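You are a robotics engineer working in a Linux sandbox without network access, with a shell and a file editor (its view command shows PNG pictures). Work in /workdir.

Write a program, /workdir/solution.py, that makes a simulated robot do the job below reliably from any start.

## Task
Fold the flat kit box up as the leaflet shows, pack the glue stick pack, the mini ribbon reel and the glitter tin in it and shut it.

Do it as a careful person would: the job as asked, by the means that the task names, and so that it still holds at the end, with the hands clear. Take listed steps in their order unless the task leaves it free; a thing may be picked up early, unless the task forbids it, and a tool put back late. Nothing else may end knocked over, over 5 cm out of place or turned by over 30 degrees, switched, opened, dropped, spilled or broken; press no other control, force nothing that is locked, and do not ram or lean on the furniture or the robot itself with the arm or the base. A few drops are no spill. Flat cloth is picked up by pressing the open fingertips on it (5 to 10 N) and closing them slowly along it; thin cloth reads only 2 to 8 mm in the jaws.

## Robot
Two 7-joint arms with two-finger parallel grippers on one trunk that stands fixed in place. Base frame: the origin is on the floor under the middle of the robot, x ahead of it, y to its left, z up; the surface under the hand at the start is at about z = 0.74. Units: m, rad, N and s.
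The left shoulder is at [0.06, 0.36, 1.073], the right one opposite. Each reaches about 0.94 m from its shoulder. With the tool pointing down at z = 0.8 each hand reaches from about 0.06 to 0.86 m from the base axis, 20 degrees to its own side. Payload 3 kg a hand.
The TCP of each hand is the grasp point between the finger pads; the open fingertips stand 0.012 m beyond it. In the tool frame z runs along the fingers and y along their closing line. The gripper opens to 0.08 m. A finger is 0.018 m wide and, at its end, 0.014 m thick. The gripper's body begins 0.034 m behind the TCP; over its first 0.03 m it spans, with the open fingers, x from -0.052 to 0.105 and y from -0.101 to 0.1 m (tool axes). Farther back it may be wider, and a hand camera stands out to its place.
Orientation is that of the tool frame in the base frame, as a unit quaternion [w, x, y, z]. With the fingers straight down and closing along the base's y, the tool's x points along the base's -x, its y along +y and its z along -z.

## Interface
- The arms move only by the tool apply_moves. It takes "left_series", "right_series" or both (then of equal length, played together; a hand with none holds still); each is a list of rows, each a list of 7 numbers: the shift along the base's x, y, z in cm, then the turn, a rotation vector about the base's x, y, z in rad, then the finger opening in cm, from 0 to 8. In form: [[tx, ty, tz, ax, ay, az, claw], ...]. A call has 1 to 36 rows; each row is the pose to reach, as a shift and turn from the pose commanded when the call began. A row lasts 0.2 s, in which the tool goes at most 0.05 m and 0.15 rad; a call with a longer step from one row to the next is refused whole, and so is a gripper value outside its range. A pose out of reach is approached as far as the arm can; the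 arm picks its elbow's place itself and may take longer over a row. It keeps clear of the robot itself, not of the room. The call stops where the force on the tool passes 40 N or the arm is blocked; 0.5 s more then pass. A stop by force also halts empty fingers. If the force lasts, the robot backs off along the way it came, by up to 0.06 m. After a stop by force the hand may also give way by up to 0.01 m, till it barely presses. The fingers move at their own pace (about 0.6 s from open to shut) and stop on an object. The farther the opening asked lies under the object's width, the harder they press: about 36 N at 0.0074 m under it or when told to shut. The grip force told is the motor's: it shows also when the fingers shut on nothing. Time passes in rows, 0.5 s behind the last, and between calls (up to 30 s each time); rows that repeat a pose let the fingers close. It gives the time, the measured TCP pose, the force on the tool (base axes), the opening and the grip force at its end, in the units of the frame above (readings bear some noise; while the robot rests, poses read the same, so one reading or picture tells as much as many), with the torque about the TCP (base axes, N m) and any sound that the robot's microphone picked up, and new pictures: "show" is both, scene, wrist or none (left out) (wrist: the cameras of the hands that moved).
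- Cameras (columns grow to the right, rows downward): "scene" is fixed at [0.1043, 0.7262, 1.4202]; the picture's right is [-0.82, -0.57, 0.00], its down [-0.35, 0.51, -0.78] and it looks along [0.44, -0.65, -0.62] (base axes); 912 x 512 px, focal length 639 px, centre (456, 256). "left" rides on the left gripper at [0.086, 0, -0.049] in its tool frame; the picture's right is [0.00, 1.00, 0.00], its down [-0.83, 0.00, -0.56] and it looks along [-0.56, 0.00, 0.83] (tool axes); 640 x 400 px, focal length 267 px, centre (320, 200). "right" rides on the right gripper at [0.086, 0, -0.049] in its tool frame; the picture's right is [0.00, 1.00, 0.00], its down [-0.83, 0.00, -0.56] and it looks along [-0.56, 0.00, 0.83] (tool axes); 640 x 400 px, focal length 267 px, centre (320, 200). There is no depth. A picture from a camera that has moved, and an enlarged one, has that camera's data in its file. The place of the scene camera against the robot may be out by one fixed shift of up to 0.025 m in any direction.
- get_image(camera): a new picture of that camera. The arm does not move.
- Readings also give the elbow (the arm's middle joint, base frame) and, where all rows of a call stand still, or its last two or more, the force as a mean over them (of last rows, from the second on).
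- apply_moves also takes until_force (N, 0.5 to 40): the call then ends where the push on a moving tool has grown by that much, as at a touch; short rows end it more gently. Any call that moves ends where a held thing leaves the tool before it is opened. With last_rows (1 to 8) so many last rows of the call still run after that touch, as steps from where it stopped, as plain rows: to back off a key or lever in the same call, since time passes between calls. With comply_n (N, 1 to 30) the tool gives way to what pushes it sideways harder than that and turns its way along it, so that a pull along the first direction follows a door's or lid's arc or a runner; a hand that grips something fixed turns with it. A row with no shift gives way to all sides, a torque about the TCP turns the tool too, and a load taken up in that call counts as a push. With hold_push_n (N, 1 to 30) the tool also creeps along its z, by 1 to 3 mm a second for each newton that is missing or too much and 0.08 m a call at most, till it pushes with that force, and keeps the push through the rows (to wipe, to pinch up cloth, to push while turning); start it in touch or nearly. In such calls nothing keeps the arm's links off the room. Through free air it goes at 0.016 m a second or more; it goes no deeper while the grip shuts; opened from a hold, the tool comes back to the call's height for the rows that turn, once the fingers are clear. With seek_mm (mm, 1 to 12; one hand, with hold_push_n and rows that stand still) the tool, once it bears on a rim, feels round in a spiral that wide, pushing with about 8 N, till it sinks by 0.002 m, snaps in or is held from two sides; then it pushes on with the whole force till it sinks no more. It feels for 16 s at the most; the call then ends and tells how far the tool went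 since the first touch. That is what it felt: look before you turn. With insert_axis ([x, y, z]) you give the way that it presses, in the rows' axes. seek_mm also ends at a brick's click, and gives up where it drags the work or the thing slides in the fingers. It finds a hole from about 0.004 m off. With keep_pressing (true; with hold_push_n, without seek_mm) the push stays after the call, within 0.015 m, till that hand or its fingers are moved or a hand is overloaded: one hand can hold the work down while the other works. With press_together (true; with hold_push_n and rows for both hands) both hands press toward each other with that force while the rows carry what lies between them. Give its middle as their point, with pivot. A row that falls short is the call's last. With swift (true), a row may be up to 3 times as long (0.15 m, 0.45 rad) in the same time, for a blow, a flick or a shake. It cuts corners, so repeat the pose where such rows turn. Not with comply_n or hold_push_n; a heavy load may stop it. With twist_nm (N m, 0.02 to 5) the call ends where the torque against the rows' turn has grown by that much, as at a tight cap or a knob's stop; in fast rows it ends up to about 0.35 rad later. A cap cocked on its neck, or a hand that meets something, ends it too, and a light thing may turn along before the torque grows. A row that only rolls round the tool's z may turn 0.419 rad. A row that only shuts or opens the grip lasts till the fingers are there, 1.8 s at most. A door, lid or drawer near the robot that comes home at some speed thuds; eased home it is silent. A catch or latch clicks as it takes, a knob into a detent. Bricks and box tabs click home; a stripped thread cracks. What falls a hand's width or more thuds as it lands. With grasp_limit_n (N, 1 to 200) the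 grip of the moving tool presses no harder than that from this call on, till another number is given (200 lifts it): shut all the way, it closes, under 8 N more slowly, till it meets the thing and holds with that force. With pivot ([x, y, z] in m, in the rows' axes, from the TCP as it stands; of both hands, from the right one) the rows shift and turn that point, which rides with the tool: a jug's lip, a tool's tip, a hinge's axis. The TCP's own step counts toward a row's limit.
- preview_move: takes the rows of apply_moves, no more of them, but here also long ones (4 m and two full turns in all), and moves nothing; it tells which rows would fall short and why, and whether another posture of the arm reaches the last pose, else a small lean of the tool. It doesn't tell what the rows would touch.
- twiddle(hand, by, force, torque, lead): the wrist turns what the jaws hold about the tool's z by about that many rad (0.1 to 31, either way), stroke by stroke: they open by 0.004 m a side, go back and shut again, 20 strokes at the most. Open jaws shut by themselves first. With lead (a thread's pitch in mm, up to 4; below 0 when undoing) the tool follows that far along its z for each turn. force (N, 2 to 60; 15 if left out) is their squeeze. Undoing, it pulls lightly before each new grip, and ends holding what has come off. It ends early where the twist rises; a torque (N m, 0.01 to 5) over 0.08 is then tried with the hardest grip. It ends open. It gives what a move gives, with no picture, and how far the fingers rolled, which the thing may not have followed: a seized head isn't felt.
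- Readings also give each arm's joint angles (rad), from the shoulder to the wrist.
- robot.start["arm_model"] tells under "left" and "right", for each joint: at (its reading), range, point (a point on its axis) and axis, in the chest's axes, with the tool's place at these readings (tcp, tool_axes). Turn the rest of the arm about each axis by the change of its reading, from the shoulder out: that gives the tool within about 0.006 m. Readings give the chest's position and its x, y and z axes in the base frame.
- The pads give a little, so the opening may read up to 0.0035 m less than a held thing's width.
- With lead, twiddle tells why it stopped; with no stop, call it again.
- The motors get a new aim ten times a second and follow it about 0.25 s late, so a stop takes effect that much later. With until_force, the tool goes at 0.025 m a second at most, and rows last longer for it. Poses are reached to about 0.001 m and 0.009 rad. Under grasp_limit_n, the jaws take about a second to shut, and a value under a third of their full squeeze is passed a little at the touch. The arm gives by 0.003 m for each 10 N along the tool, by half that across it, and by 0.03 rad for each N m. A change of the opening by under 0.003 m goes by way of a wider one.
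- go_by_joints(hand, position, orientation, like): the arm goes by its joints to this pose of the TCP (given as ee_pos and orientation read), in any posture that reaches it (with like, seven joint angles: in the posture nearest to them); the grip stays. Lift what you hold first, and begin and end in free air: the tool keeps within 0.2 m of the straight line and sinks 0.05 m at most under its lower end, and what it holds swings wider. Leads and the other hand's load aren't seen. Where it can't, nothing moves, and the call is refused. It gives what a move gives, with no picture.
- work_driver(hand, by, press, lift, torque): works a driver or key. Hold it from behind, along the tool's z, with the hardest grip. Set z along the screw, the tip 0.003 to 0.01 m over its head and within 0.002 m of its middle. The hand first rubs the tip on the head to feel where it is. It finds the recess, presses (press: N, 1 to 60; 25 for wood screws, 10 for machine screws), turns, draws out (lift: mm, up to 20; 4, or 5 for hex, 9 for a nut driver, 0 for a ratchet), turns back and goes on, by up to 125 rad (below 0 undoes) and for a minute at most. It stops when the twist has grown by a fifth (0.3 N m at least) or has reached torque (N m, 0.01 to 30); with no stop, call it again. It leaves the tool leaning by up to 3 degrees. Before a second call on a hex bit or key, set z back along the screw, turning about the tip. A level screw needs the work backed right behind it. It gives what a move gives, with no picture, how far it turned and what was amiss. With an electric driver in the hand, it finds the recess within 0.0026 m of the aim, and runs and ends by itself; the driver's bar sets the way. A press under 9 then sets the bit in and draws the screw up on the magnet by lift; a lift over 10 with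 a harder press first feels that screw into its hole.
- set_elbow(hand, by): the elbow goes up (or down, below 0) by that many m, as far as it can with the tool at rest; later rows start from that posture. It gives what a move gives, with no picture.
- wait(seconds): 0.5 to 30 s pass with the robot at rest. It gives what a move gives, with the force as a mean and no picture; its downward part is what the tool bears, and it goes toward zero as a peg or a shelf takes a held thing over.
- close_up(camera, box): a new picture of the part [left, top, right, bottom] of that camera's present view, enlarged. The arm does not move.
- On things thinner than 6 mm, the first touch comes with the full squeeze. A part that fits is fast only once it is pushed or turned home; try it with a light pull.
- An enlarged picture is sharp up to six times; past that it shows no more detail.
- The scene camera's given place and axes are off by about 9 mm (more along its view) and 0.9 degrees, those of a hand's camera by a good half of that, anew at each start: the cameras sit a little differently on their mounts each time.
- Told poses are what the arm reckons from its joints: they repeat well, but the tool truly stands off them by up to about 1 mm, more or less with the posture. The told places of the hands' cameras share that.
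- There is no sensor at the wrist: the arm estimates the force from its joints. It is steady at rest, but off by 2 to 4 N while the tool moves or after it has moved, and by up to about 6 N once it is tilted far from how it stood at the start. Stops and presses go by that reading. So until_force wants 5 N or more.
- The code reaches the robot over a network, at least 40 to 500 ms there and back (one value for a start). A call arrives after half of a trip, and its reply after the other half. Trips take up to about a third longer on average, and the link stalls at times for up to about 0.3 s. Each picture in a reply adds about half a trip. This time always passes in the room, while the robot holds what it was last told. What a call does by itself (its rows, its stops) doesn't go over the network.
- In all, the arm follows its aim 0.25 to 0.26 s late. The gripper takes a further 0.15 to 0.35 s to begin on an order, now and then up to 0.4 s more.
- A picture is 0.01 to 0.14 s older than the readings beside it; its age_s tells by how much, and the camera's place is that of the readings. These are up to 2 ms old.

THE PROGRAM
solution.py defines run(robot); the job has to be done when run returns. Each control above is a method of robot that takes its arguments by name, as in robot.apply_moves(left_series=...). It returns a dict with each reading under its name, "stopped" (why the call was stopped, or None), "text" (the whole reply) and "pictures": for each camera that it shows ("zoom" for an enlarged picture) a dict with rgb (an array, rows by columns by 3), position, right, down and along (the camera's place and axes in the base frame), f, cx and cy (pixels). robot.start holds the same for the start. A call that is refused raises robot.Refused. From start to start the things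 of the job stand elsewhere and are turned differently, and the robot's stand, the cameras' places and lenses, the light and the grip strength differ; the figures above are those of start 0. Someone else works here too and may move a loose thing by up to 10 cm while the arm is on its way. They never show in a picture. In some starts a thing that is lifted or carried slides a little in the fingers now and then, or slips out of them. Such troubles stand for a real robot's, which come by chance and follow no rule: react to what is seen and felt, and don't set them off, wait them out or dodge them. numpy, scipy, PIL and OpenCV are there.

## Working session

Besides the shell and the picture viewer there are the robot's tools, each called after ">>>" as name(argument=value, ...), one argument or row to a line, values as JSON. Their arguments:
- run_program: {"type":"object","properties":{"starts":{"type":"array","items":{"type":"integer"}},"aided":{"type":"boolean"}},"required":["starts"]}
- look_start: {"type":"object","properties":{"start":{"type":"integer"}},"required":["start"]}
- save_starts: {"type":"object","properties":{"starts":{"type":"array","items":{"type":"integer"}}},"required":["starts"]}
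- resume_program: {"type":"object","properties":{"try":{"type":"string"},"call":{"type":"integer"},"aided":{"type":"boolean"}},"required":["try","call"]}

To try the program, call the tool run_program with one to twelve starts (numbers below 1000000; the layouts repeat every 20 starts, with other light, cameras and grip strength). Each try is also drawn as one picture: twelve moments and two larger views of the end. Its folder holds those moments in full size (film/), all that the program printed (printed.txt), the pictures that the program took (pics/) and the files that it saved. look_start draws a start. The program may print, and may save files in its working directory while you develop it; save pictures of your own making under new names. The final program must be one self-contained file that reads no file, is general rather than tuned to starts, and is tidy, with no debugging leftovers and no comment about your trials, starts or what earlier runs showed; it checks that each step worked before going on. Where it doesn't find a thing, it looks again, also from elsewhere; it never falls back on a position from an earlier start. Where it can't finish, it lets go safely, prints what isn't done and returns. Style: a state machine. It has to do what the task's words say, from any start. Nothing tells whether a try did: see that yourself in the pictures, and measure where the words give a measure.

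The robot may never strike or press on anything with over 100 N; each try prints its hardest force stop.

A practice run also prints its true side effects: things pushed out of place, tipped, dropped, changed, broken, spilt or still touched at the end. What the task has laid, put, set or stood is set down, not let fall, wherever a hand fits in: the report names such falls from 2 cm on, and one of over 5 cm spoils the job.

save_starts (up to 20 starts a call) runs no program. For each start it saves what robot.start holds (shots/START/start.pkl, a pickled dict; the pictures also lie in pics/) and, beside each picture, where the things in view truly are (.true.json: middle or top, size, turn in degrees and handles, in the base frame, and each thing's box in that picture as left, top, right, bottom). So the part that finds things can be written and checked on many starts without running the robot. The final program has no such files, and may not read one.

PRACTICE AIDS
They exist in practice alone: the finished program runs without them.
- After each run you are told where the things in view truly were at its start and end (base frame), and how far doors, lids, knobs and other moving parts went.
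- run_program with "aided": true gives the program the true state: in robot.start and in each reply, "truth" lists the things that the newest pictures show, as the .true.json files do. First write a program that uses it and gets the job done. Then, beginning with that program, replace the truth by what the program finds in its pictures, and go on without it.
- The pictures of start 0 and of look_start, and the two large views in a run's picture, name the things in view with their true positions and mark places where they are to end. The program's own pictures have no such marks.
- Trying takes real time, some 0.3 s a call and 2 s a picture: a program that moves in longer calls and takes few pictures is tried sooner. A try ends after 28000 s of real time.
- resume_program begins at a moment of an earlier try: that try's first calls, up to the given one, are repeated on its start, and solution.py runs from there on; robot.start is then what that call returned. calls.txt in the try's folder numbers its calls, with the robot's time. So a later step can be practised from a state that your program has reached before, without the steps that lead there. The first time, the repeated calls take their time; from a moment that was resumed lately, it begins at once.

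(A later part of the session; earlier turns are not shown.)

```bash
cd /workdir; dev/L 5
```

```text
=== /workdir/runs/070_start1/

survey 0 t=0
blank [462.5 198.4 740. ] -0.5086097092816881 edge 276
calibrate 4 t=4 | cal drift [0. 0.1] -0.0
near_side 14 t=20 | loc 35 r drift [4.9 1. ] 0.8 t0 L=20
far_side 42 t=80 | loc 45 l drift [0. 0.1] -0.0 t0 L=90 lf=-14 lb=-14 | loc 49 l drift [0.4 0.4] 0.3 t0 L=123 lf=-14 lb=-14 | loc 60 l drift [-3. 0.1] -0.0 t0 L=123 R=19 lf=-14 lb=-14
back_ears 67 t=132 | loc 69 l drift [0.1 -0. ] -0.0 t0 L=90 R=74 lf=-14 lb=-14 rb=-1 | loc 78 l drift [-0. -0.1] 0.0 t0 L=90 R=75 lf=-14 lb=-14 rb=88 | loc 87 l drift [0. 0.] 0.0 t0 L=90 R=75 lf=-14 lb=88 rb=88
front_ears 89 t=183 | loc 93 l drift [-0.2 0.1] 0.0 t0 lf=-14 lb=88 rb=88 lw=1 | loc 106 r drift [-0.3 -0.4] -0.3 t0 L=77 R=75 lf=-14 lb=88 rb=88
front_wall 112 t=232 | loc 115 r drift [0.6 0. ] 0.1 t0 L=77 R=75 lb=88 rb=88 | stop 121 stopped in row 3 (right hand): the force on the tool passed its limit at 40 N (the reading
FAILED 121 Failed('a move was cut short (stopped in row 3 (right hand): the force on the tool passed its limit at 40 N (the readings are from after the stop); the commanded pose is now the measured on
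END L=77 R=75 lb=88 rb=88 lw=1
=== /workdir/runs/070_start3/

survey 0 t=0
blank [448.1 186.8 740. ] 23.95996772036566 edge 252
calibrate 4 t=4 | cal drift [0. -0.] -0.0
near_side 14 t=19 | loc 35 r drift [4.6 0.4] 0.7 t0 L=20
far_side 42 t=75 | loc 45 l drift [0.5 -0.2] -0.0 t0 L=90 lf=-17 lb=-17 | loc 49 l drift [-2.1 -0.4] 0.1 t0 L=123 lf=-17 lb=-17 | loc 65 l drift [-4.2 0.5] 0.6 t0 L=123 R=29 lf=-17 lb=-17 F=1
back_ears 72 t=137 | loc 74 l drift [1.6 -0. ] 0.0 t0 L=90 R=74 lf=-17 rf=-1 lb=-17 rb=-1 | loc 83 l drift [0. 0.] 0.0 t0 L=90 R=75 lf=-17 rf=-1 lb=-17 | loc 92 l drift [0. 0.] 0.0 t0 L=90 R=74 lf=-17 rf=-1 lb=87
front_ears 94 t=188 | loc 98 l drift [-0. 0.2] -0.0 t0 lf=-17 lb=87 lw=1 | loc 111 r drift [0.4 0.1] -0.0 t0 L=77 R=75 lf=-16 rf=86 lb=87 | stop 114 stopped in row 3 (right hand): the force on the tool passed its limit at 40 N (the reading
FAILED 114 Failed('a move was cut short (stopped in row 3 (right hand): the force on the tool passed its limit at 40 N (the readings are from after the stop); the commanded pose is now the measured on
END L=69 R=75 lf=-11 rf=86 lb=87 lw=1
=== /workdir/runs/070_start4/

survey 0 t=0
blank [465.4 21.1 740. ] 1.9427174446447764 edge 248
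calibrate 4 t=4 | cal drift [0. -0.1] 0.0
near_side 14 t=24 | loc 35 r drift [5.7 0.5] 0.7 t0 L=18
far_side 42 t=83 | loc 45 l drift [-0.4 -0.1] -0.1 t0 L=90 lf=-17 lb=-17 | short 46 right hand out of reach, approached as far as the arm can: row 13 (row 13: the arm would meet the other arm; short by 0.017 m and 0.0 rad)
FAILED 46 Failed('a move was cut short (out of reach)') w 80.0 2.4
END L=90 lf=-17 lb=-17
=== /workdir/runs/070_start8/

survey 0 t=0
blank [389.3 140.1 740. ] -34.02526147629444 edge 212
calibrate 4 t=4 | cal drift [0. 0.2] -0.0
near_side 14 t=23 | loc 35 r drift [4.3 0.1] 0.9 t0 L=17
far_side 42 t=87 | loc 45 l drift [0.4 0.1] -0.1 t0 L=90 lf=-12 lb=-12 | short 47 right hand out of reach, approached as far as the arm can: row 3 (row 3: the arm would meet the other arm; short by 0.005 m and 0.122 rad)
FAILED 47 Failed('a move was cut short (out of reach)') w 80.0 2.3
END L=97 lf=-12 lb=-12
=== /workdir/runs/070_start14/

survey 0 t=0
blank [626.7 156.1 740. ] 0.49847328176381617 edge 388
calibrate 4 t=4 | cal drift [-0.2 -0. ] -0.2
near_side 14 t=18 | loc 35 r drift [7.7 1.2] 1.1 t0 L=21
far_side 42 t=76 | loc 45 l drift [0.5 -0.8] -0.0 t0 L=90 lf=-14 lb=-14 | loc 49 l drift [-0.9 0.1] -0.0 t0 L=122 lf=-14 lb=-14 | loc 60 l drift [-17.7 0.5] 1.9 t0 L=138 R=1 lf=-14 lb=-14
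back_ears 67 t=130 | loc 69 l drift [-4.3 0.4] 0.1 t0 L=121 lf=-14 lb=-14 | loc 78 l drift [-0.4 0.1] -0.1 t0 L=121 lf=-14 lb=-14 | stop 82 stopped in row 8 (right hand): the held thing left the tool; the commanded pose is now the | loc 88 l drift [-4.1 -33.2] -21.4 t0 L=134 lf=-14 lb=-6
front_ears 90 t=181 | loc 94 l drift [17.8 7. ] 2.2 t0 L=78 lf=-13 lb=-6 | loc 107 r drift [0.4 -0.2] -0.2 t0 L=78 lf=-13 lb=-6
front_wall 113 t=228 | loc 116 r drift [1. 0.2] 0.3 t0 L=78 lb=-7 | stop 122 stopped in row 3 (right hand): the force on the tool passed its limit at 40 N (the reading
FAILED 122 Failed('a move was cut short (stopped in row 3 (right hand): the force on the tool passed its limit at 40 N (the readings are from after the stop); the commanded pose is now the measured on
END L=78 lb=-7
```

```bash
cd /workdir; grep -n "^def " dev/p*.py dev/lib2.py | awk -F'def ' '{print $1 $2}' | cut -c1-90 | head -120; for i in 002 003 004 005 006 007 008 009 010 011 012 013 014 015 016 017 018 019 020; do d=$(ls -d runs/${i}_* | head -1); echo $d $(tail -1 $d/calls.txt) $(for p in dev/p*.py; do if tail -c 200 $p | cmp -s - <(tail -c 200 $d/solution.py); then echo $p; fi; done); done
```

```text
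dev/p1.py:1:run(robot):
dev/p10.py:1:main(robot):
dev/p11.py:1:main(robot):
dev/p12.py:1:main(robot):
dev/p13.py:1:main(robot):
dev/p14.py:1:main(robot):
dev/p15.py:1:main(robot):
dev/p16.py:1:main(robot):
dev/p17.py:1:main(robot):
dev/p18.py:1:main(robot):
dev/p19.py:1:main(robot):
dev/p2.py:1:run(robot):
dev/p20.py:1:main(robot):
dev/p21.py:1:main(robot):
dev/p22.py:1:main(robot):
dev/p23.py:1:main(robot):
dev/p24.py:1:main(robot):
dev/p25.py:1:main(robot):
dev/p26.py:1:main(robot):
dev/p27.py:1:main(robot):
dev/p3.py:1:main(robot):
dev/p4.py:1:main(robot):
dev/p5.py:1:main(robot):
dev/p6.py:1:main(robot):
dev/p7.py:1:main(robot):
dev/p8.py:1:main(robot):
dev/p9.py:1:main(robot):
dev/lib2.py:2:tip_to(d,a): return rot(np.cross(Z,d),a)
dev/lib2.py:3:tool(cam,lean=0,toward=None,tilt=0):
dev/lib2.py:6:touch(g,b,h,depth=.015,f=6,d=(0,0,-1)):
dev/lib2.py:9:st(g,tag,cams=('scene',)):
dev/lib2.py:11:getbox(g,cams=('left','right','scene')):
dev/lib2.py:20:pry(g,b,h,pn,along,name,cam_out=True,N=15,w=40,top=40,sw=10):
dev/lib2.py:35:lift(g,b,h,pn,along,cam,lean,name,top=95):
dev/lib2.py:43:pinch_pose(b,pn,a,r,along,cam,lean,w=None):
dev/lib2.py:45:hold(g,b,h,pt,Rb,f=20,tip=(8.5,0,12),w=0,n=6):
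dev/lib2.py:49:up(g,h,d=.06,w=None): g.play({h:[(g.cmd[h][0]+[0,0,d],None,w)]})
dev/lib2.py:50:take(g,b,h,pn,along,cam,lean,r=28):
dev/lib2.py:54:ear(g,b,h,s,e,a,lean=20,wend=14,z=20):
dev/lib2.py:68:release(g,b,h,pn,along,cam,lean,a=78):
dev/lib2.py:70:overfold(g,b,h,pn,along,cam,lean,top=152,r=33):
dev/lib2.py:76:front1(g,b,h='right',w=30):
dev/lib2.py:93:ear(g,b,h,s,e,a,lean=20,wend=14,z=20,dbg=False):
dev/lib2.py:111:earhold(g,b,h='left',lean=12):
dev/lib2.py:118:front2(g,b,h='right'):
dev/lib2.py:129:earhold(g,b,h='left',lean=12):
dev/lib2.py:136:front2(g,b,h='right'):
dev/lib2.py:154:earhold(g,b,h='left',lean=22):
dev/lib2.py:160:front2(g,b,h='right',ln=-18,zh=49):
dev/lib2.py:183:hinged(b,o,deg,pose):
dev/lib2.py:186:mv(g,b,h,*path,step=.01,tag='p',cams=None,**kw):
dev/lib2.py:192:anchor(g,b,h='right',z=20):
dev/lib2.py:195:press(g,h,n=20): g.play({h:[(None,)]*6},hold_push_n=n,keep_pressing=True,i
dev/lib2.py:196:backwall(g,b):
dev/lib2.py:208:tuck(g,b,h,o,u,L,cam,beta0,h0=27,top=175,tilt=0):
dev/lib2.py:235:turned(b,o,Rb,pose):
dev/lib2.py:237:mv2(g,b,paths,step=.004,tag='p',**kw):
dev/lib2.py:242:wing(g,b,s,piv,top=175,L=38,by=235,roll=22,lean=10):
dev/lib2.py:269:unpress(g,h,d=.009): up(g,h,d); g.play({h:[(None,)]}); g.sync(h)
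dev/lib2.py:271:wing(g,b,s,piv,top=175,L=38,by=235,roll=38,lean=10,psi=48):
dev/lib2.py:298:wing(g,b,s,piv,top=175,L=38,by=235,roll=38,lean=10):
dev/lib2.py:325:flatten(g,b,s,by=220,zend=4):
dev/lib2.py:334:lidpose(b,B,Ld,s,lean,out=0,w=0):
dev/lib2.py:338:P0(b): return b.pose((0,-78,20),tool(-X,0),(0,0,12),0)
dev/lib2.py:339:backwall(g,b,end=234.5,first=True):
dev/lib2.py:349:hook(L,th,psi=90,c=16,gap=0,w=None):
dev/lib2.py:353:flap(g,b,top=95):
dev/lib2.py:363:wing(g,b,s,piv,L=38,by=230,roll=38,lean=10):
dev/lib2.py:379:flatten(g,b,s,by=220,zend=4):
dev/lib2.py:389:shut(g,b,cam=-X):
dev/lib2.py:421:flap(g,b,top=95):
dev/lib2.py:431:precrease(g,b,ld=55):
dev/lib2.py:440:shut(g,b,cam=-X):
dev/lib2.py:471:toppress(g,b,lean=52):
dev/lib2.py:474:shut(g,b,cam=-X):
dev/lib2.py:505:state(g,tag='',cams=('scene',),name=None):
dev/lib2.py:514:getbox(g,cams=('left','right','scene')):
dev/lib2.py:518:shut2(g,b,cam=-X,lean=30,r=23):
runs/002_start7 7 7.5 s close_up
runs/003_start4 20 15.8 s close_up dev/p1.py
runs/004_start7 8 14.6 s close_up dev/p2.py
runs/005_start1 21 21.2 s get_image
runs/006_start1 26 22.4 s get_image
runs/007_start1 26 26.2 s get_image
runs/008_start1 23 25.6 s close_up
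runs/009_start1 35 38.9 s apply_moves
runs/010_start1 36 44.2 s close_up
runs/011_start1 8 11.1 s get_image
runs/012_start1 37 54.2 s close_up
runs/013_start1 35 38.9 s close_up
runs/014_start1 26 32.1 s close_up
runs/015_start1 8 17.1 s apply_moves
runs/016_start1 28 34.6 s get_image
runs/017_start1 47 47.2 s close_up
runs/018_start1 31 42.6 s close_up
runs/019_start1 49 55.6 s close_up dev/p3.py
runs/020_start1 48 51.2 s close_up dev/p4.py
```

```bash
cd /workdir; sed -n 20,45p dev/lib2.py; for i in 008 009 010 012 013 014; do d=$(ls -d runs/${i}_* | head -1); echo == $d; sed -n '/^def main/,$p' $d/solution.py | cut -c1-170 | head -22; done | head -150
```

```text
def pry(g,b,h,pn,along,name,cam_out=True,N=15,w=40,top=40,sw=10):
    R=tool(pn.u,0) if cam_out else tool(-pn.u,0); tip=(-9 if cam_out else 9,0,12); L=pn.L
    o=pn.o*[1,1,0]+along; u=b.R@pn.u
    P=lambda r,z: b.pose(o+r*pn.u+z*Z,R,tip,w)
    fly(g,h,P(L+7,110),sw)
    for k in range(4):
        g.play({h:[P(L+7,5)]}); touch(g,b,h,.010)
        touch(g,b,h,.024,6,-pn.u); sh(g,b,h,'edge',tip)
        p0=g.cmd[h][0].copy()
        rows=[(p0,)]*8+[(p0+L/1000*((cs(a)[0]-1)*u+cs(a)[1]*Z),) for a in np.arange(3,top+1,3.5)]
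        g.play({h:rows},hold_push_n=N,insert_axis=list(-u)); sh(g,b,h,'s1',tip); ok=g.F(h)@u>6
        if g.last['stopped']: raise Abort()
        p=g.cmd[h][0]; g.play({h:[(p+Z*(0 if ok else .005),),(P(L+12,30)[0],),(None,)]}); g.sync(h); T=st(g,'rel1',(h,))
        if ok: return
    raise Abort()
def lift(g,b,h,pn,along,cam,lean,name,top=95):
    R=tool(cam,lean,pn.u,2.7); sg=np.sign(R[:,1]@pn.u); tip=(8.5,40*sg,12); L=pn.L
    o=pn.o*[1,1,0]+along
    P=lambda r,z,w=80: b.pose(o+r*pn.u+z*Z,R,tip,w)
    z0=4
    up(g,h,.08); fly(g,h,P(L+8,110)); g.play({h:[P(L+8,z0)]})
    A=(15,20,30,40,50,60,70,80,88,top)
    g.play({h:[P(L-4,z0)]+[P(L*cs(a)[0]+1.5*cs(a)[1]-np.interp(a,(15,30,50,70),(7,6,4,2)),max(z0,L*cs(a)[1]-5)) for a in A]},step=.008); sh(g,b,h,'s2',tip); st(g,'s2',(h,))
def pinch_pose(b,pn,a,r,along,cam,lean,w=None):
    return b.pose(pn.at(a,r,along),tool(cam,lean,pn.u,90-a),(8.5,0,12),w)
def hold(g,b,h,pt,Rb,f=20,tip=(8.5,0,12),w=0,n=6):
== runs/008_start1
== runs/009_start1
== runs/010_start1
== runs/012_start1
== runs/013_start1
== runs/014_start1
```

```bash
cd /workdir; for i in 006 008 010 012 014 017; do d=$(ls -d runs/${i}_* | head -1); echo == $d; tail -16 $d/solution.py | cut -c1-190; (cat $d/log.txt $d/printed.txt 2>/dev/null) | sed -E 's/ (lf|rf|lb|rb|F|T|I|B|Lid|lw|rw|fl)=-?[01]\b//g; s/ +/ /g' | cut -c1-120 | head -14; done | head -170
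```

```text
== runs/006_start1
def run(robot):
    g=Rig(robot); b=Box(robot.start['truth'])
    Rr=Rx(35)@Rz(90)@DOWN   # right hand leans to -y
    Rl=Rx(0)@Rz(-90)@DOWN
    g.play({'right':[b.pose((0,-55,150),Rr,w=0)],'left':[b.pose((-95,60,200),Rl,w=80)]})
    hold(g,b,'right',(0,-55,8),Rr,.005)
    tip=(0,-40,12)
    Rl=Ry(-3.5)@Rl
    g.play({'left':[b.pose((-137,50,60),Rl,tip),b.pose((-137,50,8),Rl,tip)]})
    touch(g,b,'left'); sh(g,b,'left','table',tip); z0=tipb(g,b,'left',tip)[2]
    for x in(-137,-133,-131,-129.5):
        g.play({'left':[b.pose((x,50,z0+.3),Rl,tip)]}); sh(g,b,'left',x,tip)
    state(g)
    for a in (10,20,30,45):
        c,s=cs(a); g.play({'left':[b.pose((-86.5-43*c,50,z0+43*s),Rl,tip)]}); sh(g,b,'left',a,tip); state(g,a,('scene','right'))
    g.play({'left':[b.pose((-150,50,40),Rl,tip)]}); state(g,'rel',('scene','right'))
STOP stopped in row 1 (right hand): the force on the tool changed by as much as 
hold r [ 0.5 -54.6 8.7] e [-0. 0.1 4.7] F [-2.7 -1.4 14.6] w 0.0 30.3
STOP stopped in row 1 (left hand): the force on the tool changed by as much as w
table l [-137.6 50.5 1.2] e [0. 0. 0.] F [ 0.1 -2.1 1.6] w 80.0 0.1
-137 l [-136.8 49.7 1. ] e [ 0.3 -0.4 -0.5] F [ 0.4 -1.1 1.1] w 80.0 0.1
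-133 l [-132.4 49.5 1.4] e [ 0.7 -0.6 -0.1] F [ 0.9 -1.1 0.9] w 80.0 0.1
-131 l [-130. 49.6 1.3] e [ 1.1 -0.4 -0.2] F [-0.8 -1. 0.1] w 80.0 0.0
-129.5 l [-128.7 49.3 1.3] e [ 0.9 -0.7 -0.2] F [-0.7 -1.5 -0.5] w 80.0 0.1
## [0.465, 0.198, 0.742] -1.0 0 L=0 R=0
10 l [-128.2 49.8 8.4] e [ 0.7 -0.3 -0.3] F [-0.1 -0.4 -1.1] w 80.0 0.0
## 10 [0.465, 0.198, 0.741] -1.0 0 L=0 R=0
20 l [-126.1 49.9 15.6] e [ 0.9 -0.2 -0.3] F [ 0.7 -0.9 -0.1] w 80.0 0.1
## 20 [0.465, 0.198, 0.741] -1.0 0 L=0 R=0
30 l [-123. 49.6 22.5] e [ 0.8 -0.4 -0.2] F [ 0.4 -2. -0.3] w 80.0 0.1
== runs/008_start1
    tip=(0,40,12)
    R=Ry(-2.0)@Rl
    cp=cam_pose(b.P(-100,-260,70),b.P(-100,0,10)-b.P(-100,-260,70),[-1,0,0])
    if cp[1][2,2]>0: cp=cam_pose(b.P(-100,-260,70),b.P(-100,0,10)-b.P(-100,-260,70),[1,0,0])
    cp=cam_pose(b.P(-100,-260,130),b.P(-100,0,10)-b.P(-100,-260,130),[-1,0,0]); print(cp)
    g.play({'right':[cp],'left':[b.pose((-55,0,200),R,tip,w=80)]})
    L=lambda t: look(g,'right',b.P(-100,0,15),.07,t,True)
    g.play({'left':[b.pose((-55,0,12),R,tip)]})
    touch(g,b,'left'); sh(g,b,'left','table',tip); z0=tipb(g,b,'left',tip)[2]
    g.play({'left':[b.pose((-55,0,z0-6),R,tip)]}); sh(g,b,'left','press',tip)
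    g.go('left',w=0,grasp_limit_n=10); sh(g,b,'left','shut',tip); L('shut')
    for a in (0,2,5,10,15,20,25):
        w=g.last['left_gripper_width']*1000; tip=(0,w/2,12); x=tipb(g,b,'left',tip)[0]
        g.play({'left':[b.pose((x,0,z0-6+14*cs(a)[1]),Ry(a)@Rl,tip)]}); sh(g,b,'left',a,tip); L(a)
    g.go('left',g.cmd['left'][0]+[0,0,.005],w=0.08); sh(g,b,'left','open',tip)
    g.go('left',g.cmd['left'][0]+[-.02,0,.08]); L('rel')
(array([0.3608, 0.0383, 0.8727]), array([[-0.0047, -1. , 0.007 ],
 [-0.8552, 0.0077, 0.5182],
 [-0.5183, -0.0035, -0.8552]]))
STOP stopped in row 1 (left hand): the force on the tool changed by as much as w
table l [-55.2 0.3 3.5] e [0. 0. 0.] F [ 0.9 -1.8 -0.2] w 80.0 0.0
press l [-55.2 0.2 3.1] e [-0.1 0.3 5.8] F [-3. 2.9 18.5] w 80.0 0.0
STOP stopped in row 1 (left hand): the force on the tool passed its limit at 40 
shut l [-55.1 -0.2 3.3] e [0. 0. 0.] F [0.6 0.4 2.9] w 74.2 0.1
## shut [0.462, 0.198, 0.741] -1.0 0 L=0 R=0
0 l [-56.8 -0.7 2.9] e [ 0.9 -0.6 4.6] F [-3.7 -2. 11.7] w 74.1 9.7
## 0 [0.462, 0.197, 0.741] -1.0 0 L=0 R=0
2 l [-55.8 -1. 3.2] e [ 0.8 -0.9 4.6] F [-5.1 -0.1 12.8] w 72.7 11.0
## 2 [0.464, 0.197, 0.741] -1.0 0 L=2 R=0
5 l [-53.3 -0.6 3. ] e [ 2.9 -0.6 3.6] F [ 1.5 -0.4 8.9] w 58.0 0.1
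== runs/010_start1
    tip=(0,-40,12)
    R=Ry(-3.0)@Rl
    Rr=Ry(15)@Rz(180)@DOWN
    Rr=Ry(15)@Rz(179)@DOWN
    g.play({'left':[b.pose((-137,100,200),R,tip,w=80)],'right':[b.pose((70,-180,200),Rr,w=0)]}); g.joints()
    g.play({'right':[b.pose((70,0,50),Rr,w=0)]})
    hold(g,b,'right',(70,0,6),Rr,20); print(g.last['text'].split('\n')[-2:])
    L=lambda t: look(g,'left',b.P(-125,Y,10),.05,t,True)
    for Y,push in((0,2),(0,4),(0,7)):
        g.pic('scene'); b.update(g.truth)
        g.play({'left':[b.pose((-137,Y,40),R,tip),b.pose((-137,Y,8),R,tip)]}); sh(g,b,'right')
        touch(g,b,'left'); sh(g,b,'left','table',tip); z0=tipb(g,b,'left',tip)[2]; sh(g,b,'right')
        g.play({'left':[b.pose((-137,Y,z0+.3),R,tip)]})
        g.play({'left':[b.pose((-131.5+push,Y,z0+.3),R,tip)]}); sh(g,b,'left','push',tip); sh(g,b,'right'); L('push')
        g.play({'left':[b.pose((-86.5-(45-push)*cs(a)[0],Y,z0+.3+(45-push)*cs(a)[1]),R,tip) for a in(3,6,10,15,20)]}); sh(g,b,'left','20',tip); L('20')
        g.play({'left':[b.pose((-150,Y,40),R,tip)]}); L('rel')
[[0.251, -0.595, -0.063, 2.986, -0.073, 0.7, -1.326], [0.321, 0.438, 0.349, 1.782, 0.014, 1.152, -2.468]]
STOP stopped in row 1 (right hand): the force on the tool changed by as much as 
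hold r [70.5 0.5 5.9] e [0. 0. 0.] F [-1.9 -4.7 20.6] w 0.0 30.5
['chest position: [-0.0002, -0.0001, 1.0731]', 'chest axes: [[1.0, 0.0, 0.0004], [0.0, 1.0, 0.0002], [-0.0004, -0.0002, 
 r [70.1 -0.3 5.9] e [-0. 0.1 0. ] F [-3.6 -5.8 21.3] w 0.0 30.4
table l [-137.9 61.1 124. ] e [ -0.9 61.1 131. ] F [ 0.1 -1.2 0.3] w 80.0 0.1
 r [70.1 -0.2 5.9] e [-0. 0.2 0. ] F [-2.5 -6.5 20.3] w 0.0 30.2
push l [-129.3 60.4 254.8] e [ 0.2 60.4 130.5] F [-0.6 -0.8 -0.8] w 80.0 0.1
 r [70.2 -0.1 5.9] e [0.1 0.3 0. ] F [-4.1 -5.2 20.5] w 0.0 30.3
## push [0.463, 0.199, 0.741] -1.0 0 L=-0 R=0
20 l [-126.7 61. 269.6] e [ 0.2 61. 130.6] F [ 0.7 -0.8 -0.5] w 80.0 0.1
## 20 [0.463, 0.199, 0.741] -1.0 0 L=-0 R=0
## rel [0.463, 0.199, 0.741] -1.0 0 L=-0 R=0
 r [69.9 -0.1 5.9] e [0.1 0.4 0. ] F [-1.5 -4.2 20.4] w 0.0 30.3
== runs/012_start1
    cp=cam_pose(b.P(-100,-260,90),b.P(-100,0,10)-b.P(-100,-260,90),[-1,0,0])
    g.play({'right':[cp],'left':[b.pose((-95,0,200),Rl,w=80)]})
    L=lambda t: look(g,'right',b.P(-100,0,15),.06,t,True)
    for lim,dz in((6,4),(12,6),(20,8)):
        tip=(0,40,12); R=Ry(-3.0)@Rl
        g.play({'left':[b.pose((-56,0,40),R,tip,80),b.pose((-56,0,12),R,tip)]})
        touch(g,b,'left'); sh(g,b,'left','table',tip); z0=tipb(g,b,'left',tip)[2]
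        g.play({'left':[b.pose((-56,0,z0),R,tip)]})
        g.go('left',w=.074,grasp_limit_n=lim); 
        tip=(0,37,12)
        g.play({'left':[b.pose((-59,0,z0-dz),R,tip)]}); sh(g,b,'left','press',tip)
        g.go('left',w=0.05); sh(g,b,'left','shut',tip); L('shut')
        w=g.last['left_gripper_width']*1000; tip=(0,w/2,12); x=tipb(g,b,'left',tip)[0]
        g.play({'left':[b.pose((x,0,z0-dz-1+14*max(0,cs(a)[1])),Ry(a)@Rl,tip) for a in(-1,2,5,8)]}); sh(g,b,'left',8,tip); L(8)
        g.go('left',g.cmd['left'][0]+[0,0,.01]);g.go('left',g.cmd['left'][0]+[-.01,0,.03],w=0.08)
        L('rel'); b.update(g.truth)
table l [-55.9 0.5 5.2] e [0. 0. 0.] F [0.3 0.1 0.8] w 80.0 0.1
press l [-60. -1.1 3.8] e [-0.9 -1. 3.1] F [-0.2 -0.8 11.5] w 75.0 0.9
NOTE ['stops so far: 1, the hardest at 40 N', 'stopped in row 1 (left hand): the force on the tool passed its limit at 4
shut l [-59.4 -0.5 4.4] e [0. 0. 0.] F [-1.6 -1.7 -0.3] w 64.7 0.0
## shut [0.465, 0.199, 0.742] 0.0 0 L=-0 R=0
NOTE ['stops so far: 1, the hardest at 40 N']
8 l [-62.8 -0.8 3.9] e [ 1. -0.6 1.4] F [ 0.7 -1.9 4.7] w 51.7 0.1
## 8 [0.461, 0.199, 0.741] -1.0 0 L=0 R=0
NOTE ['stops so far: 1, the hardest at 40 N']
NOTE ['stops so far: 1, the hardest at 40 N']
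## rel [0.461, 0.199, 0.741] -1.0 0 L=0 R=0
NOTE ['stops so far: 1, the hardest at 40 N']
NOTE ['stops so far: 1, the hardest at 40 N', "stopped in row 1 (left hand): the force on the tool changed by as much as
table l [-57.2 0. 5.5] e [0. 0. 0.] F [ 0.7 -0.4 4. ] w 80.0 0.1
== runs/014_start1
    Rl=Rz(-90)@DOWN
    g.play({'left':[b.pose((20,50,200),Rl,w=80)],'right':[((.35,-.2,1.0),None,0)]})
    hold(g,b,'left',(20,50,3),Rl,15,w=80)
    g.go('left',g.cmd['left'][0]+[-.06,0,-.004],step=.01); sh(g,b,'left','drag')
    g.play({'left':[(None,)]*3},hold_push_n=22,keep_pressing=True); sh(g,b,'left','hold')
    state(g); b.update(g.truth)
    Rr=Ry(-50)@DOWN
    Rr=Rz(25)@Ry(-50)@Rz(180)@DOWN
    Rr=Rz(25)@Ry(-50)@Rz(90)@DOWN
    g.play({'right':[b.pose((-190,-50,100),Rr,w=0)]}); g.joints()
    g.play({'right':[b.pose((-160,-50,-15),Rr,w=0),b.pose((-130,-50,-20),Rr,w=0)]}); sh(g,b,'right','under'); g.joints()
    L=lambda t: look(g,'scene',b.P(-100,-20,15),.15,t)
    L('under')
    for z in (-12,-8,-4,0,5,10,20):
        g.play({'right':[b.pose((-125,-50,z),Rr)]}); sh(g,b,'right',z); L(z)
    g.play({'right':[b.pose((-160,-50,10),Rr)]}); sh(g,b,'right','rel'); L('rel')
hold l [20.2 50.2 2.9] e [0. 0. 0.] F [-3.5 -0.2 13. ] w 80.0 0.0
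NOTE ['stopped in row 7 (left hand): the force on the tool passed its limit at 40 N (the readings are from after the sto
drag l [-20.8 48.9 3.3] e [0. 0. 0.] F [-2.2 -2.2 8.2] w 80.0 0.1
hold l [-20.8 48.9 3.1] e [0. 0. 0.] F [-5.1 -0.1 20.7] w 80.0 0.0
## [0.429, 0.197, 0.741] 0.0 0 L=0 R=0
[[0.213, 0.377, 0.04, 2.67, -0.141, 0.094, -1.189], [-0.562, -0.941, 1.876, 2.423, -1.005, -0.08, 0.691]]
NOTE ["right hand out of reach, approached as far as the arm can: row 2 (row 2: the arm would meet the robot's body; sho
under r [-175.6 -50.6 47. ] e [0. 0. 0.] F [0.5 0. 0.1] w 0.0 30.6
[[0.211, 0.377, 0.042, 2.67, -0.141, 0.094, -1.189], [-0.874, -0.813, 2.173, 2.234, -1.717, 0.15, 1.307]]
## under [0.429, 0.197, 0.741] 0.0 0 L=0 R=0
NOTE ["right hand out of reach, approached as far as the arm can: row 1 (row 1: the arm would meet the robot's body; sho
-12 r [-176. -50.6 45.9] e [0. 0. 0.] F [0.9 0.4 0.3] w 0.0 29.9
## -12 [0.429, 0.197, 0.741] 0.0 0 L=0 R=0
NOTE ["right hand out of reach, approached as far as the arm can: row 1 (row 1: the arm would meet the robot's body; sho
== runs/017_start1
    state(g); b.update(g.truth)
    Rl=Rx(-15)@Rz(-90)@DOWN
    g.play({'left':[b.pose((30,65,50),Rl,w=80)]})
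    hold(g,b,'left',(30,65,5),Rl,15,w=80)
    tip=(0,40,12)
    R=Rx(15)@Ry(-12.0)@Rz(90)@DOWN
    g.play({'right':[b.pose((-137,-150,150),R,tip,w=80),b.pose((-137,-50,50),R,tip,w=80)]}); g.joints()
    L=lambda t: look(g,'right',b.P(-125,Y,10),.04,t,True)
    Y=-50
    for push in (1.5,3,5):
        g.pic('right'); b.update(g.truth)
        g.play({'right':[b.pose((-140,Y,40),R,tip),b.pose((-140,Y,-9),R,tip)]})
        g.play({'right':[b.pose((-133.5+push,Y,-9),R,tip)]}); sh(g,b,'right','push',tip); L('push')
        for a in (5,10,20):
```

```bash
cd /workdir; sed -n 6,8p dev/lib2.py; sed -n 45,48p dev/lib2.py; sed -n 68,110p dev/lib2.py; sed -n 115,123p runs/070_start1/calls.txt; grep -l "front1" runs/*/solution.py | head -3; grep -h -A12 "edge" $(grep -l "front1(g,b)" runs/*/solution.py | head -1 | xargs dirname)/log.txt | tail -22 | cut -c1-150
```

```text
def touch(g,b,h,depth=.015,f=6,d=(0,0,-1)):
    g.play({h:[(g.cmd[h][0]+b.R@np.array(d)*depth,)]},step=.002,until_force=f)
    return g.last['stopped'] is not None
def hold(g,b,h,pt,Rb,f=20,tip=(8.5,0,12),w=0,n=6):
    x,y,z=pt
    fly(g,h,b.pose((x,y,z+110),Rb,tip,w)); g.play({h:[b.pose((x,y,z+5),Rb,tip,w)]}); touch(g,b,h,.012)
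    g.play({h:[(None,)]*n},hold_push_n=f,keep_pressing=True,insert_axis=[0,0,-1]); sh(g,b,h,'hold',tip)
def release(g,b,h,pn,along,cam,lean,a=78):
    g.play({h:[pinch_pose(b,pn,a,28,along,cam,lean),(None,None,.04)]}); up(g,h,.09)
def overfold(g,b,h,pn,along,cam,lean,top=152,r=33):
    R=tool(cam,lean,pn.u,2.7); sg=np.sign(R[:,1]@pn.u); tip=(8.5,40*sg,12)
    def P(a,r):
        c,s=cs(a); return b.pose(pn.at(a,r,along)+1.5*(s*pn.u-c*Z),R,tip,80)
    g.play({h:[P(a,np.interp(a,(95,120),(38,r))) for a in list(range(100,top,10))+[top]]+[(None,)]},step=.004); sh(g,b,h,'over',tip); st(g,'over',(h,))
    g.play({h:[P(a,r) for a in (135,120,105,90,75)]},step=.008); st(g,'rest',(h,))
def front1(g,b,h='right',w=30):
    pn=FRONT; tip=(-9,0,12); L=pn.L; u=b.R@pn.u; o=pn.o*[1,1,0]
    P=lambda r,z,lean=0: b.pose(o+r*pn.u+z*Z,tool(pn.u,lean),tip,w)
    fly(g,h,P(L+9,110))
    g.play({h:[P(L+9,5)]}); touch(g,b,h,.010)
    touch(g,b,h,.024,6,-pn.u); sh(g,b,h,'edge',tip)
    p0=g.cmd[h][0].copy()
    H=[0]*6+[1,2,3,4,5,7,9,11,13,15]
    g.play({h:[(p0+(Z*z-u*z*z/130)/1000,) for z in H]},hold_push_n=14,insert_axis=list(-u)); sh(g,b,h,'up',tip); st(g,'',(h,))
    g.play({h:[P(r,z) for r,z in ((88,21),(83,27),(77,32),(72,36))]},step=.003); sh(g,b,h,'p',tip); st(g,'',(h,))
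    g.play({h:[P(L+4,35),P(L+9,5)]}); g.sync(h); st(g,'rest',(h,))
    g.play({h:[P(*a) for a in ((L+5,3,0),(89,7,0),(80,18,4),(71,27,10))]+[P(75*cs(a)[0],75*cs(a)[1],min(22,a/2)) for a in range(30,111,10)]},step=.006); sh(g,b,h,'p',tip); st(g,'',(h,))
    for r,z,l in ((-33,62,28),(-36,54,30),(-37,46,30),(-35,38,30)):
        g.play({h:[P(r,z,l)]},step=.003); sh(g,b,h,'p',tip); st(g,'',(h,))
        if g.last['stopped']: raise Abort()
    g.play({h:[P(-30,70,30),P(-10,120,25)]}); st(g,'rest',(h,'left'))

def ear(g,b,h,s,e,a,lean=20,wend=14,z=20,dbg=False):
    R=tool(e*Y,lean); sg=-np.sign(R[0,1]*s)
    H=np.array([s*(86.5+28*cs(a)[0]),e*(78.5-4),z])
    def C(f,r=35,d=12):
        c,sn=cs(f); return H+np.array([-s*(r*sn-d*c),e*(r*c+d*sn),0])
    def P(f,w): return b.pose(C(f),R,(0,sg*(w/2+7),12),w)
    def Q(f,outer): return P(f,outer-s*C(f)[0]-7)
    p0=P(-18,48)
    fly(g,h,(p0[0]+[0,0,.1],p0[1],p0[2]))
    g.play({h:[p0]})
    path=[P(f,48) for f in (0,20,40,60,80,95)]+[Q(f,o) for f,o in ((105,98),(112,90),(125,90),(140,90))]
    if dbg:
        for q in path: g.play({h:[q]},step=.007); st(g,'',(h,))
    else: g.play({h:path},step=.007)
    q=np.array([s*(88-wend/2),e*(78.5-35),z])
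    g.play({h:[b.pose(q,R,(0,0,12),wend),(None,),(None,)]},step=.004); st(g,'sq',(h,))
    back=[Q(f,o) for f,o in ((140,90),(125,90),(112,90),(95,92))]
    g.play({h:back+[(None,),(back[-1][0]+[0,0,.09],)]},step=.01); st(g,'rest',(h,))
115 234.8 s get_image
116 236.0 s go_by_joints
117 237.6 s apply_moves
118 238.9 s apply_moves
119 240.6 s apply_moves
120 242.0 s apply_moves
121 243.2 s apply_moves
122 243.4 s get_image
runs/038_start1/solution.py
runs/039_start1/solution.py
runs/040_start1/solution.py
## s2 [0.431, 0.2, 0.746] 0.0 3 L=126 R=91 lf=-3 rf=0 lb=-3 rb=0 F=0 T=-0 I=-0 B=1 Lid=0
over l [60.5 25.8 21.6] e [2.2 0.8 2.7] F [ 5.1 -1.3  7.2] w 80.0 0.3
## over [0.425, 0.2, 0.741] 1.0 0 L=92 R=136 lf=-3 rf=-1 lb=-3 rb=-1 F=0 T=-0 I=-0 B=0 Lid=-0
## rest [0.427, 0.201, 0.741] 1.0 0 L=91 R=72 lf=-3 rf=-1 lb=-3 rb=-1 F=0 T=-0 I=-0 B=0 rw=0
## sides [0.427, 0.2, 0.742] 1.0 0 L=91 R=71 lf=-3 rf=-1 lb=-3 rb=-1 F=0 T=-0 I=-0 B=-0 rw=0
fly l [-0.56  0.3   0.59  2.34  0.35  0.57 -1.85] got [-0.56  0.3   0.59  2.34  0.35  0.57 -1.85] e [0.4 0.2 0.1]
## sq [0.427, 0.199, 0.742] 0.0 0 L=91 R=90 lf=-3 lb=-3 rb=165 F=0 T=-0 I=-0 B=0 Lid=-0 rw=0
## rest [0.427, 0.2, 0.742] 1.0 0 L=91 R=67 lf=-3 rf=-1 lb=-3 rb=89 F=0 T=-0 I=-0 B=0 rw=0
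--
edge r [  -0.2 -175.9    1. ] e [0. 0. 0.] F [-0.7 -0.2  0.3] w 30.3 0.0
up r [   0.7 -172.6   14.1] e [0. 0. 0.] F [ -0.3 -13.1   1.6] w 30.3 0.0
##  [0.423, 0.203, 0.741] 1.0 0 L=68 R=66 lf=90 rf=91 lb=90 rb=89 F=3 T=5 I=5 B=0 Lid=-0 lw=0 rw=0 fl=0
p r [   0.6 -150.4   41.6] e [0.5 3.  5.5] F [-1.5 -9.6 11.5] w 30.3 0.0
##  [0.423, 0.203, 0.741] 1.0 0 L=68 R=66 lf=90 rf=91 lb=90 rb=89 F=-0 T=14 I=50 B=0 Lid=-0 lw=0 rw=0 fl=0
## rest [0.423, 0.203, 0.741] 1.0 0 L=68 R=66 lf=90 rf=91 lb=90 rb=89 F=1 T=4 I=22 B=0 Lid=-0 lw=0 rw=0 fl=0
p r [  0.2 -84.4  38.1] e [ 0.2 -0.9  0.1] F [ 0.9 -2.8  2.6] w 30.3 0.0
##  [0.423, 0.203, 0.741] 1.0 0 L=68 R=66 lf=90 rf=91 lb=90 rb=89 F=5 T=13 I=128 B=0 Lid=-0 lw=0 rw=0 fl=0
p r [  0.1 -86.7  55.1] e [ 0.2 -0.2 -0.9] F [ 0.1 -0.7  0. ] w 30.3 0.0
##  [0.423, 0.203, 0.741] 1.0 0 L=68 R=66 lf=90 rf=91 lb=90 rb=89 F=1 T=4 I=66 B=0 Lid=-0 lw=0 rw=0 fl=0
p r [  0.4 -74.3  63.8] e [ 0.4 -0.8 -0.1] F [-0.  -0.7  0.6] w 30.3 0.0
##  [0.423, 0.203, 0.741] 1.0 0 L=68 R=66 lf=90 rf=91 lb=90 rb=89 F=1 T=4 I=66 B=0 Lid=-0 lw=0 rw=0 fl=0
p r [  0.  -59.4  63.5] e [ 0.1  0.2 -0.5] F [-0.8 -0.9  0.4] w 30.3 0.2
```

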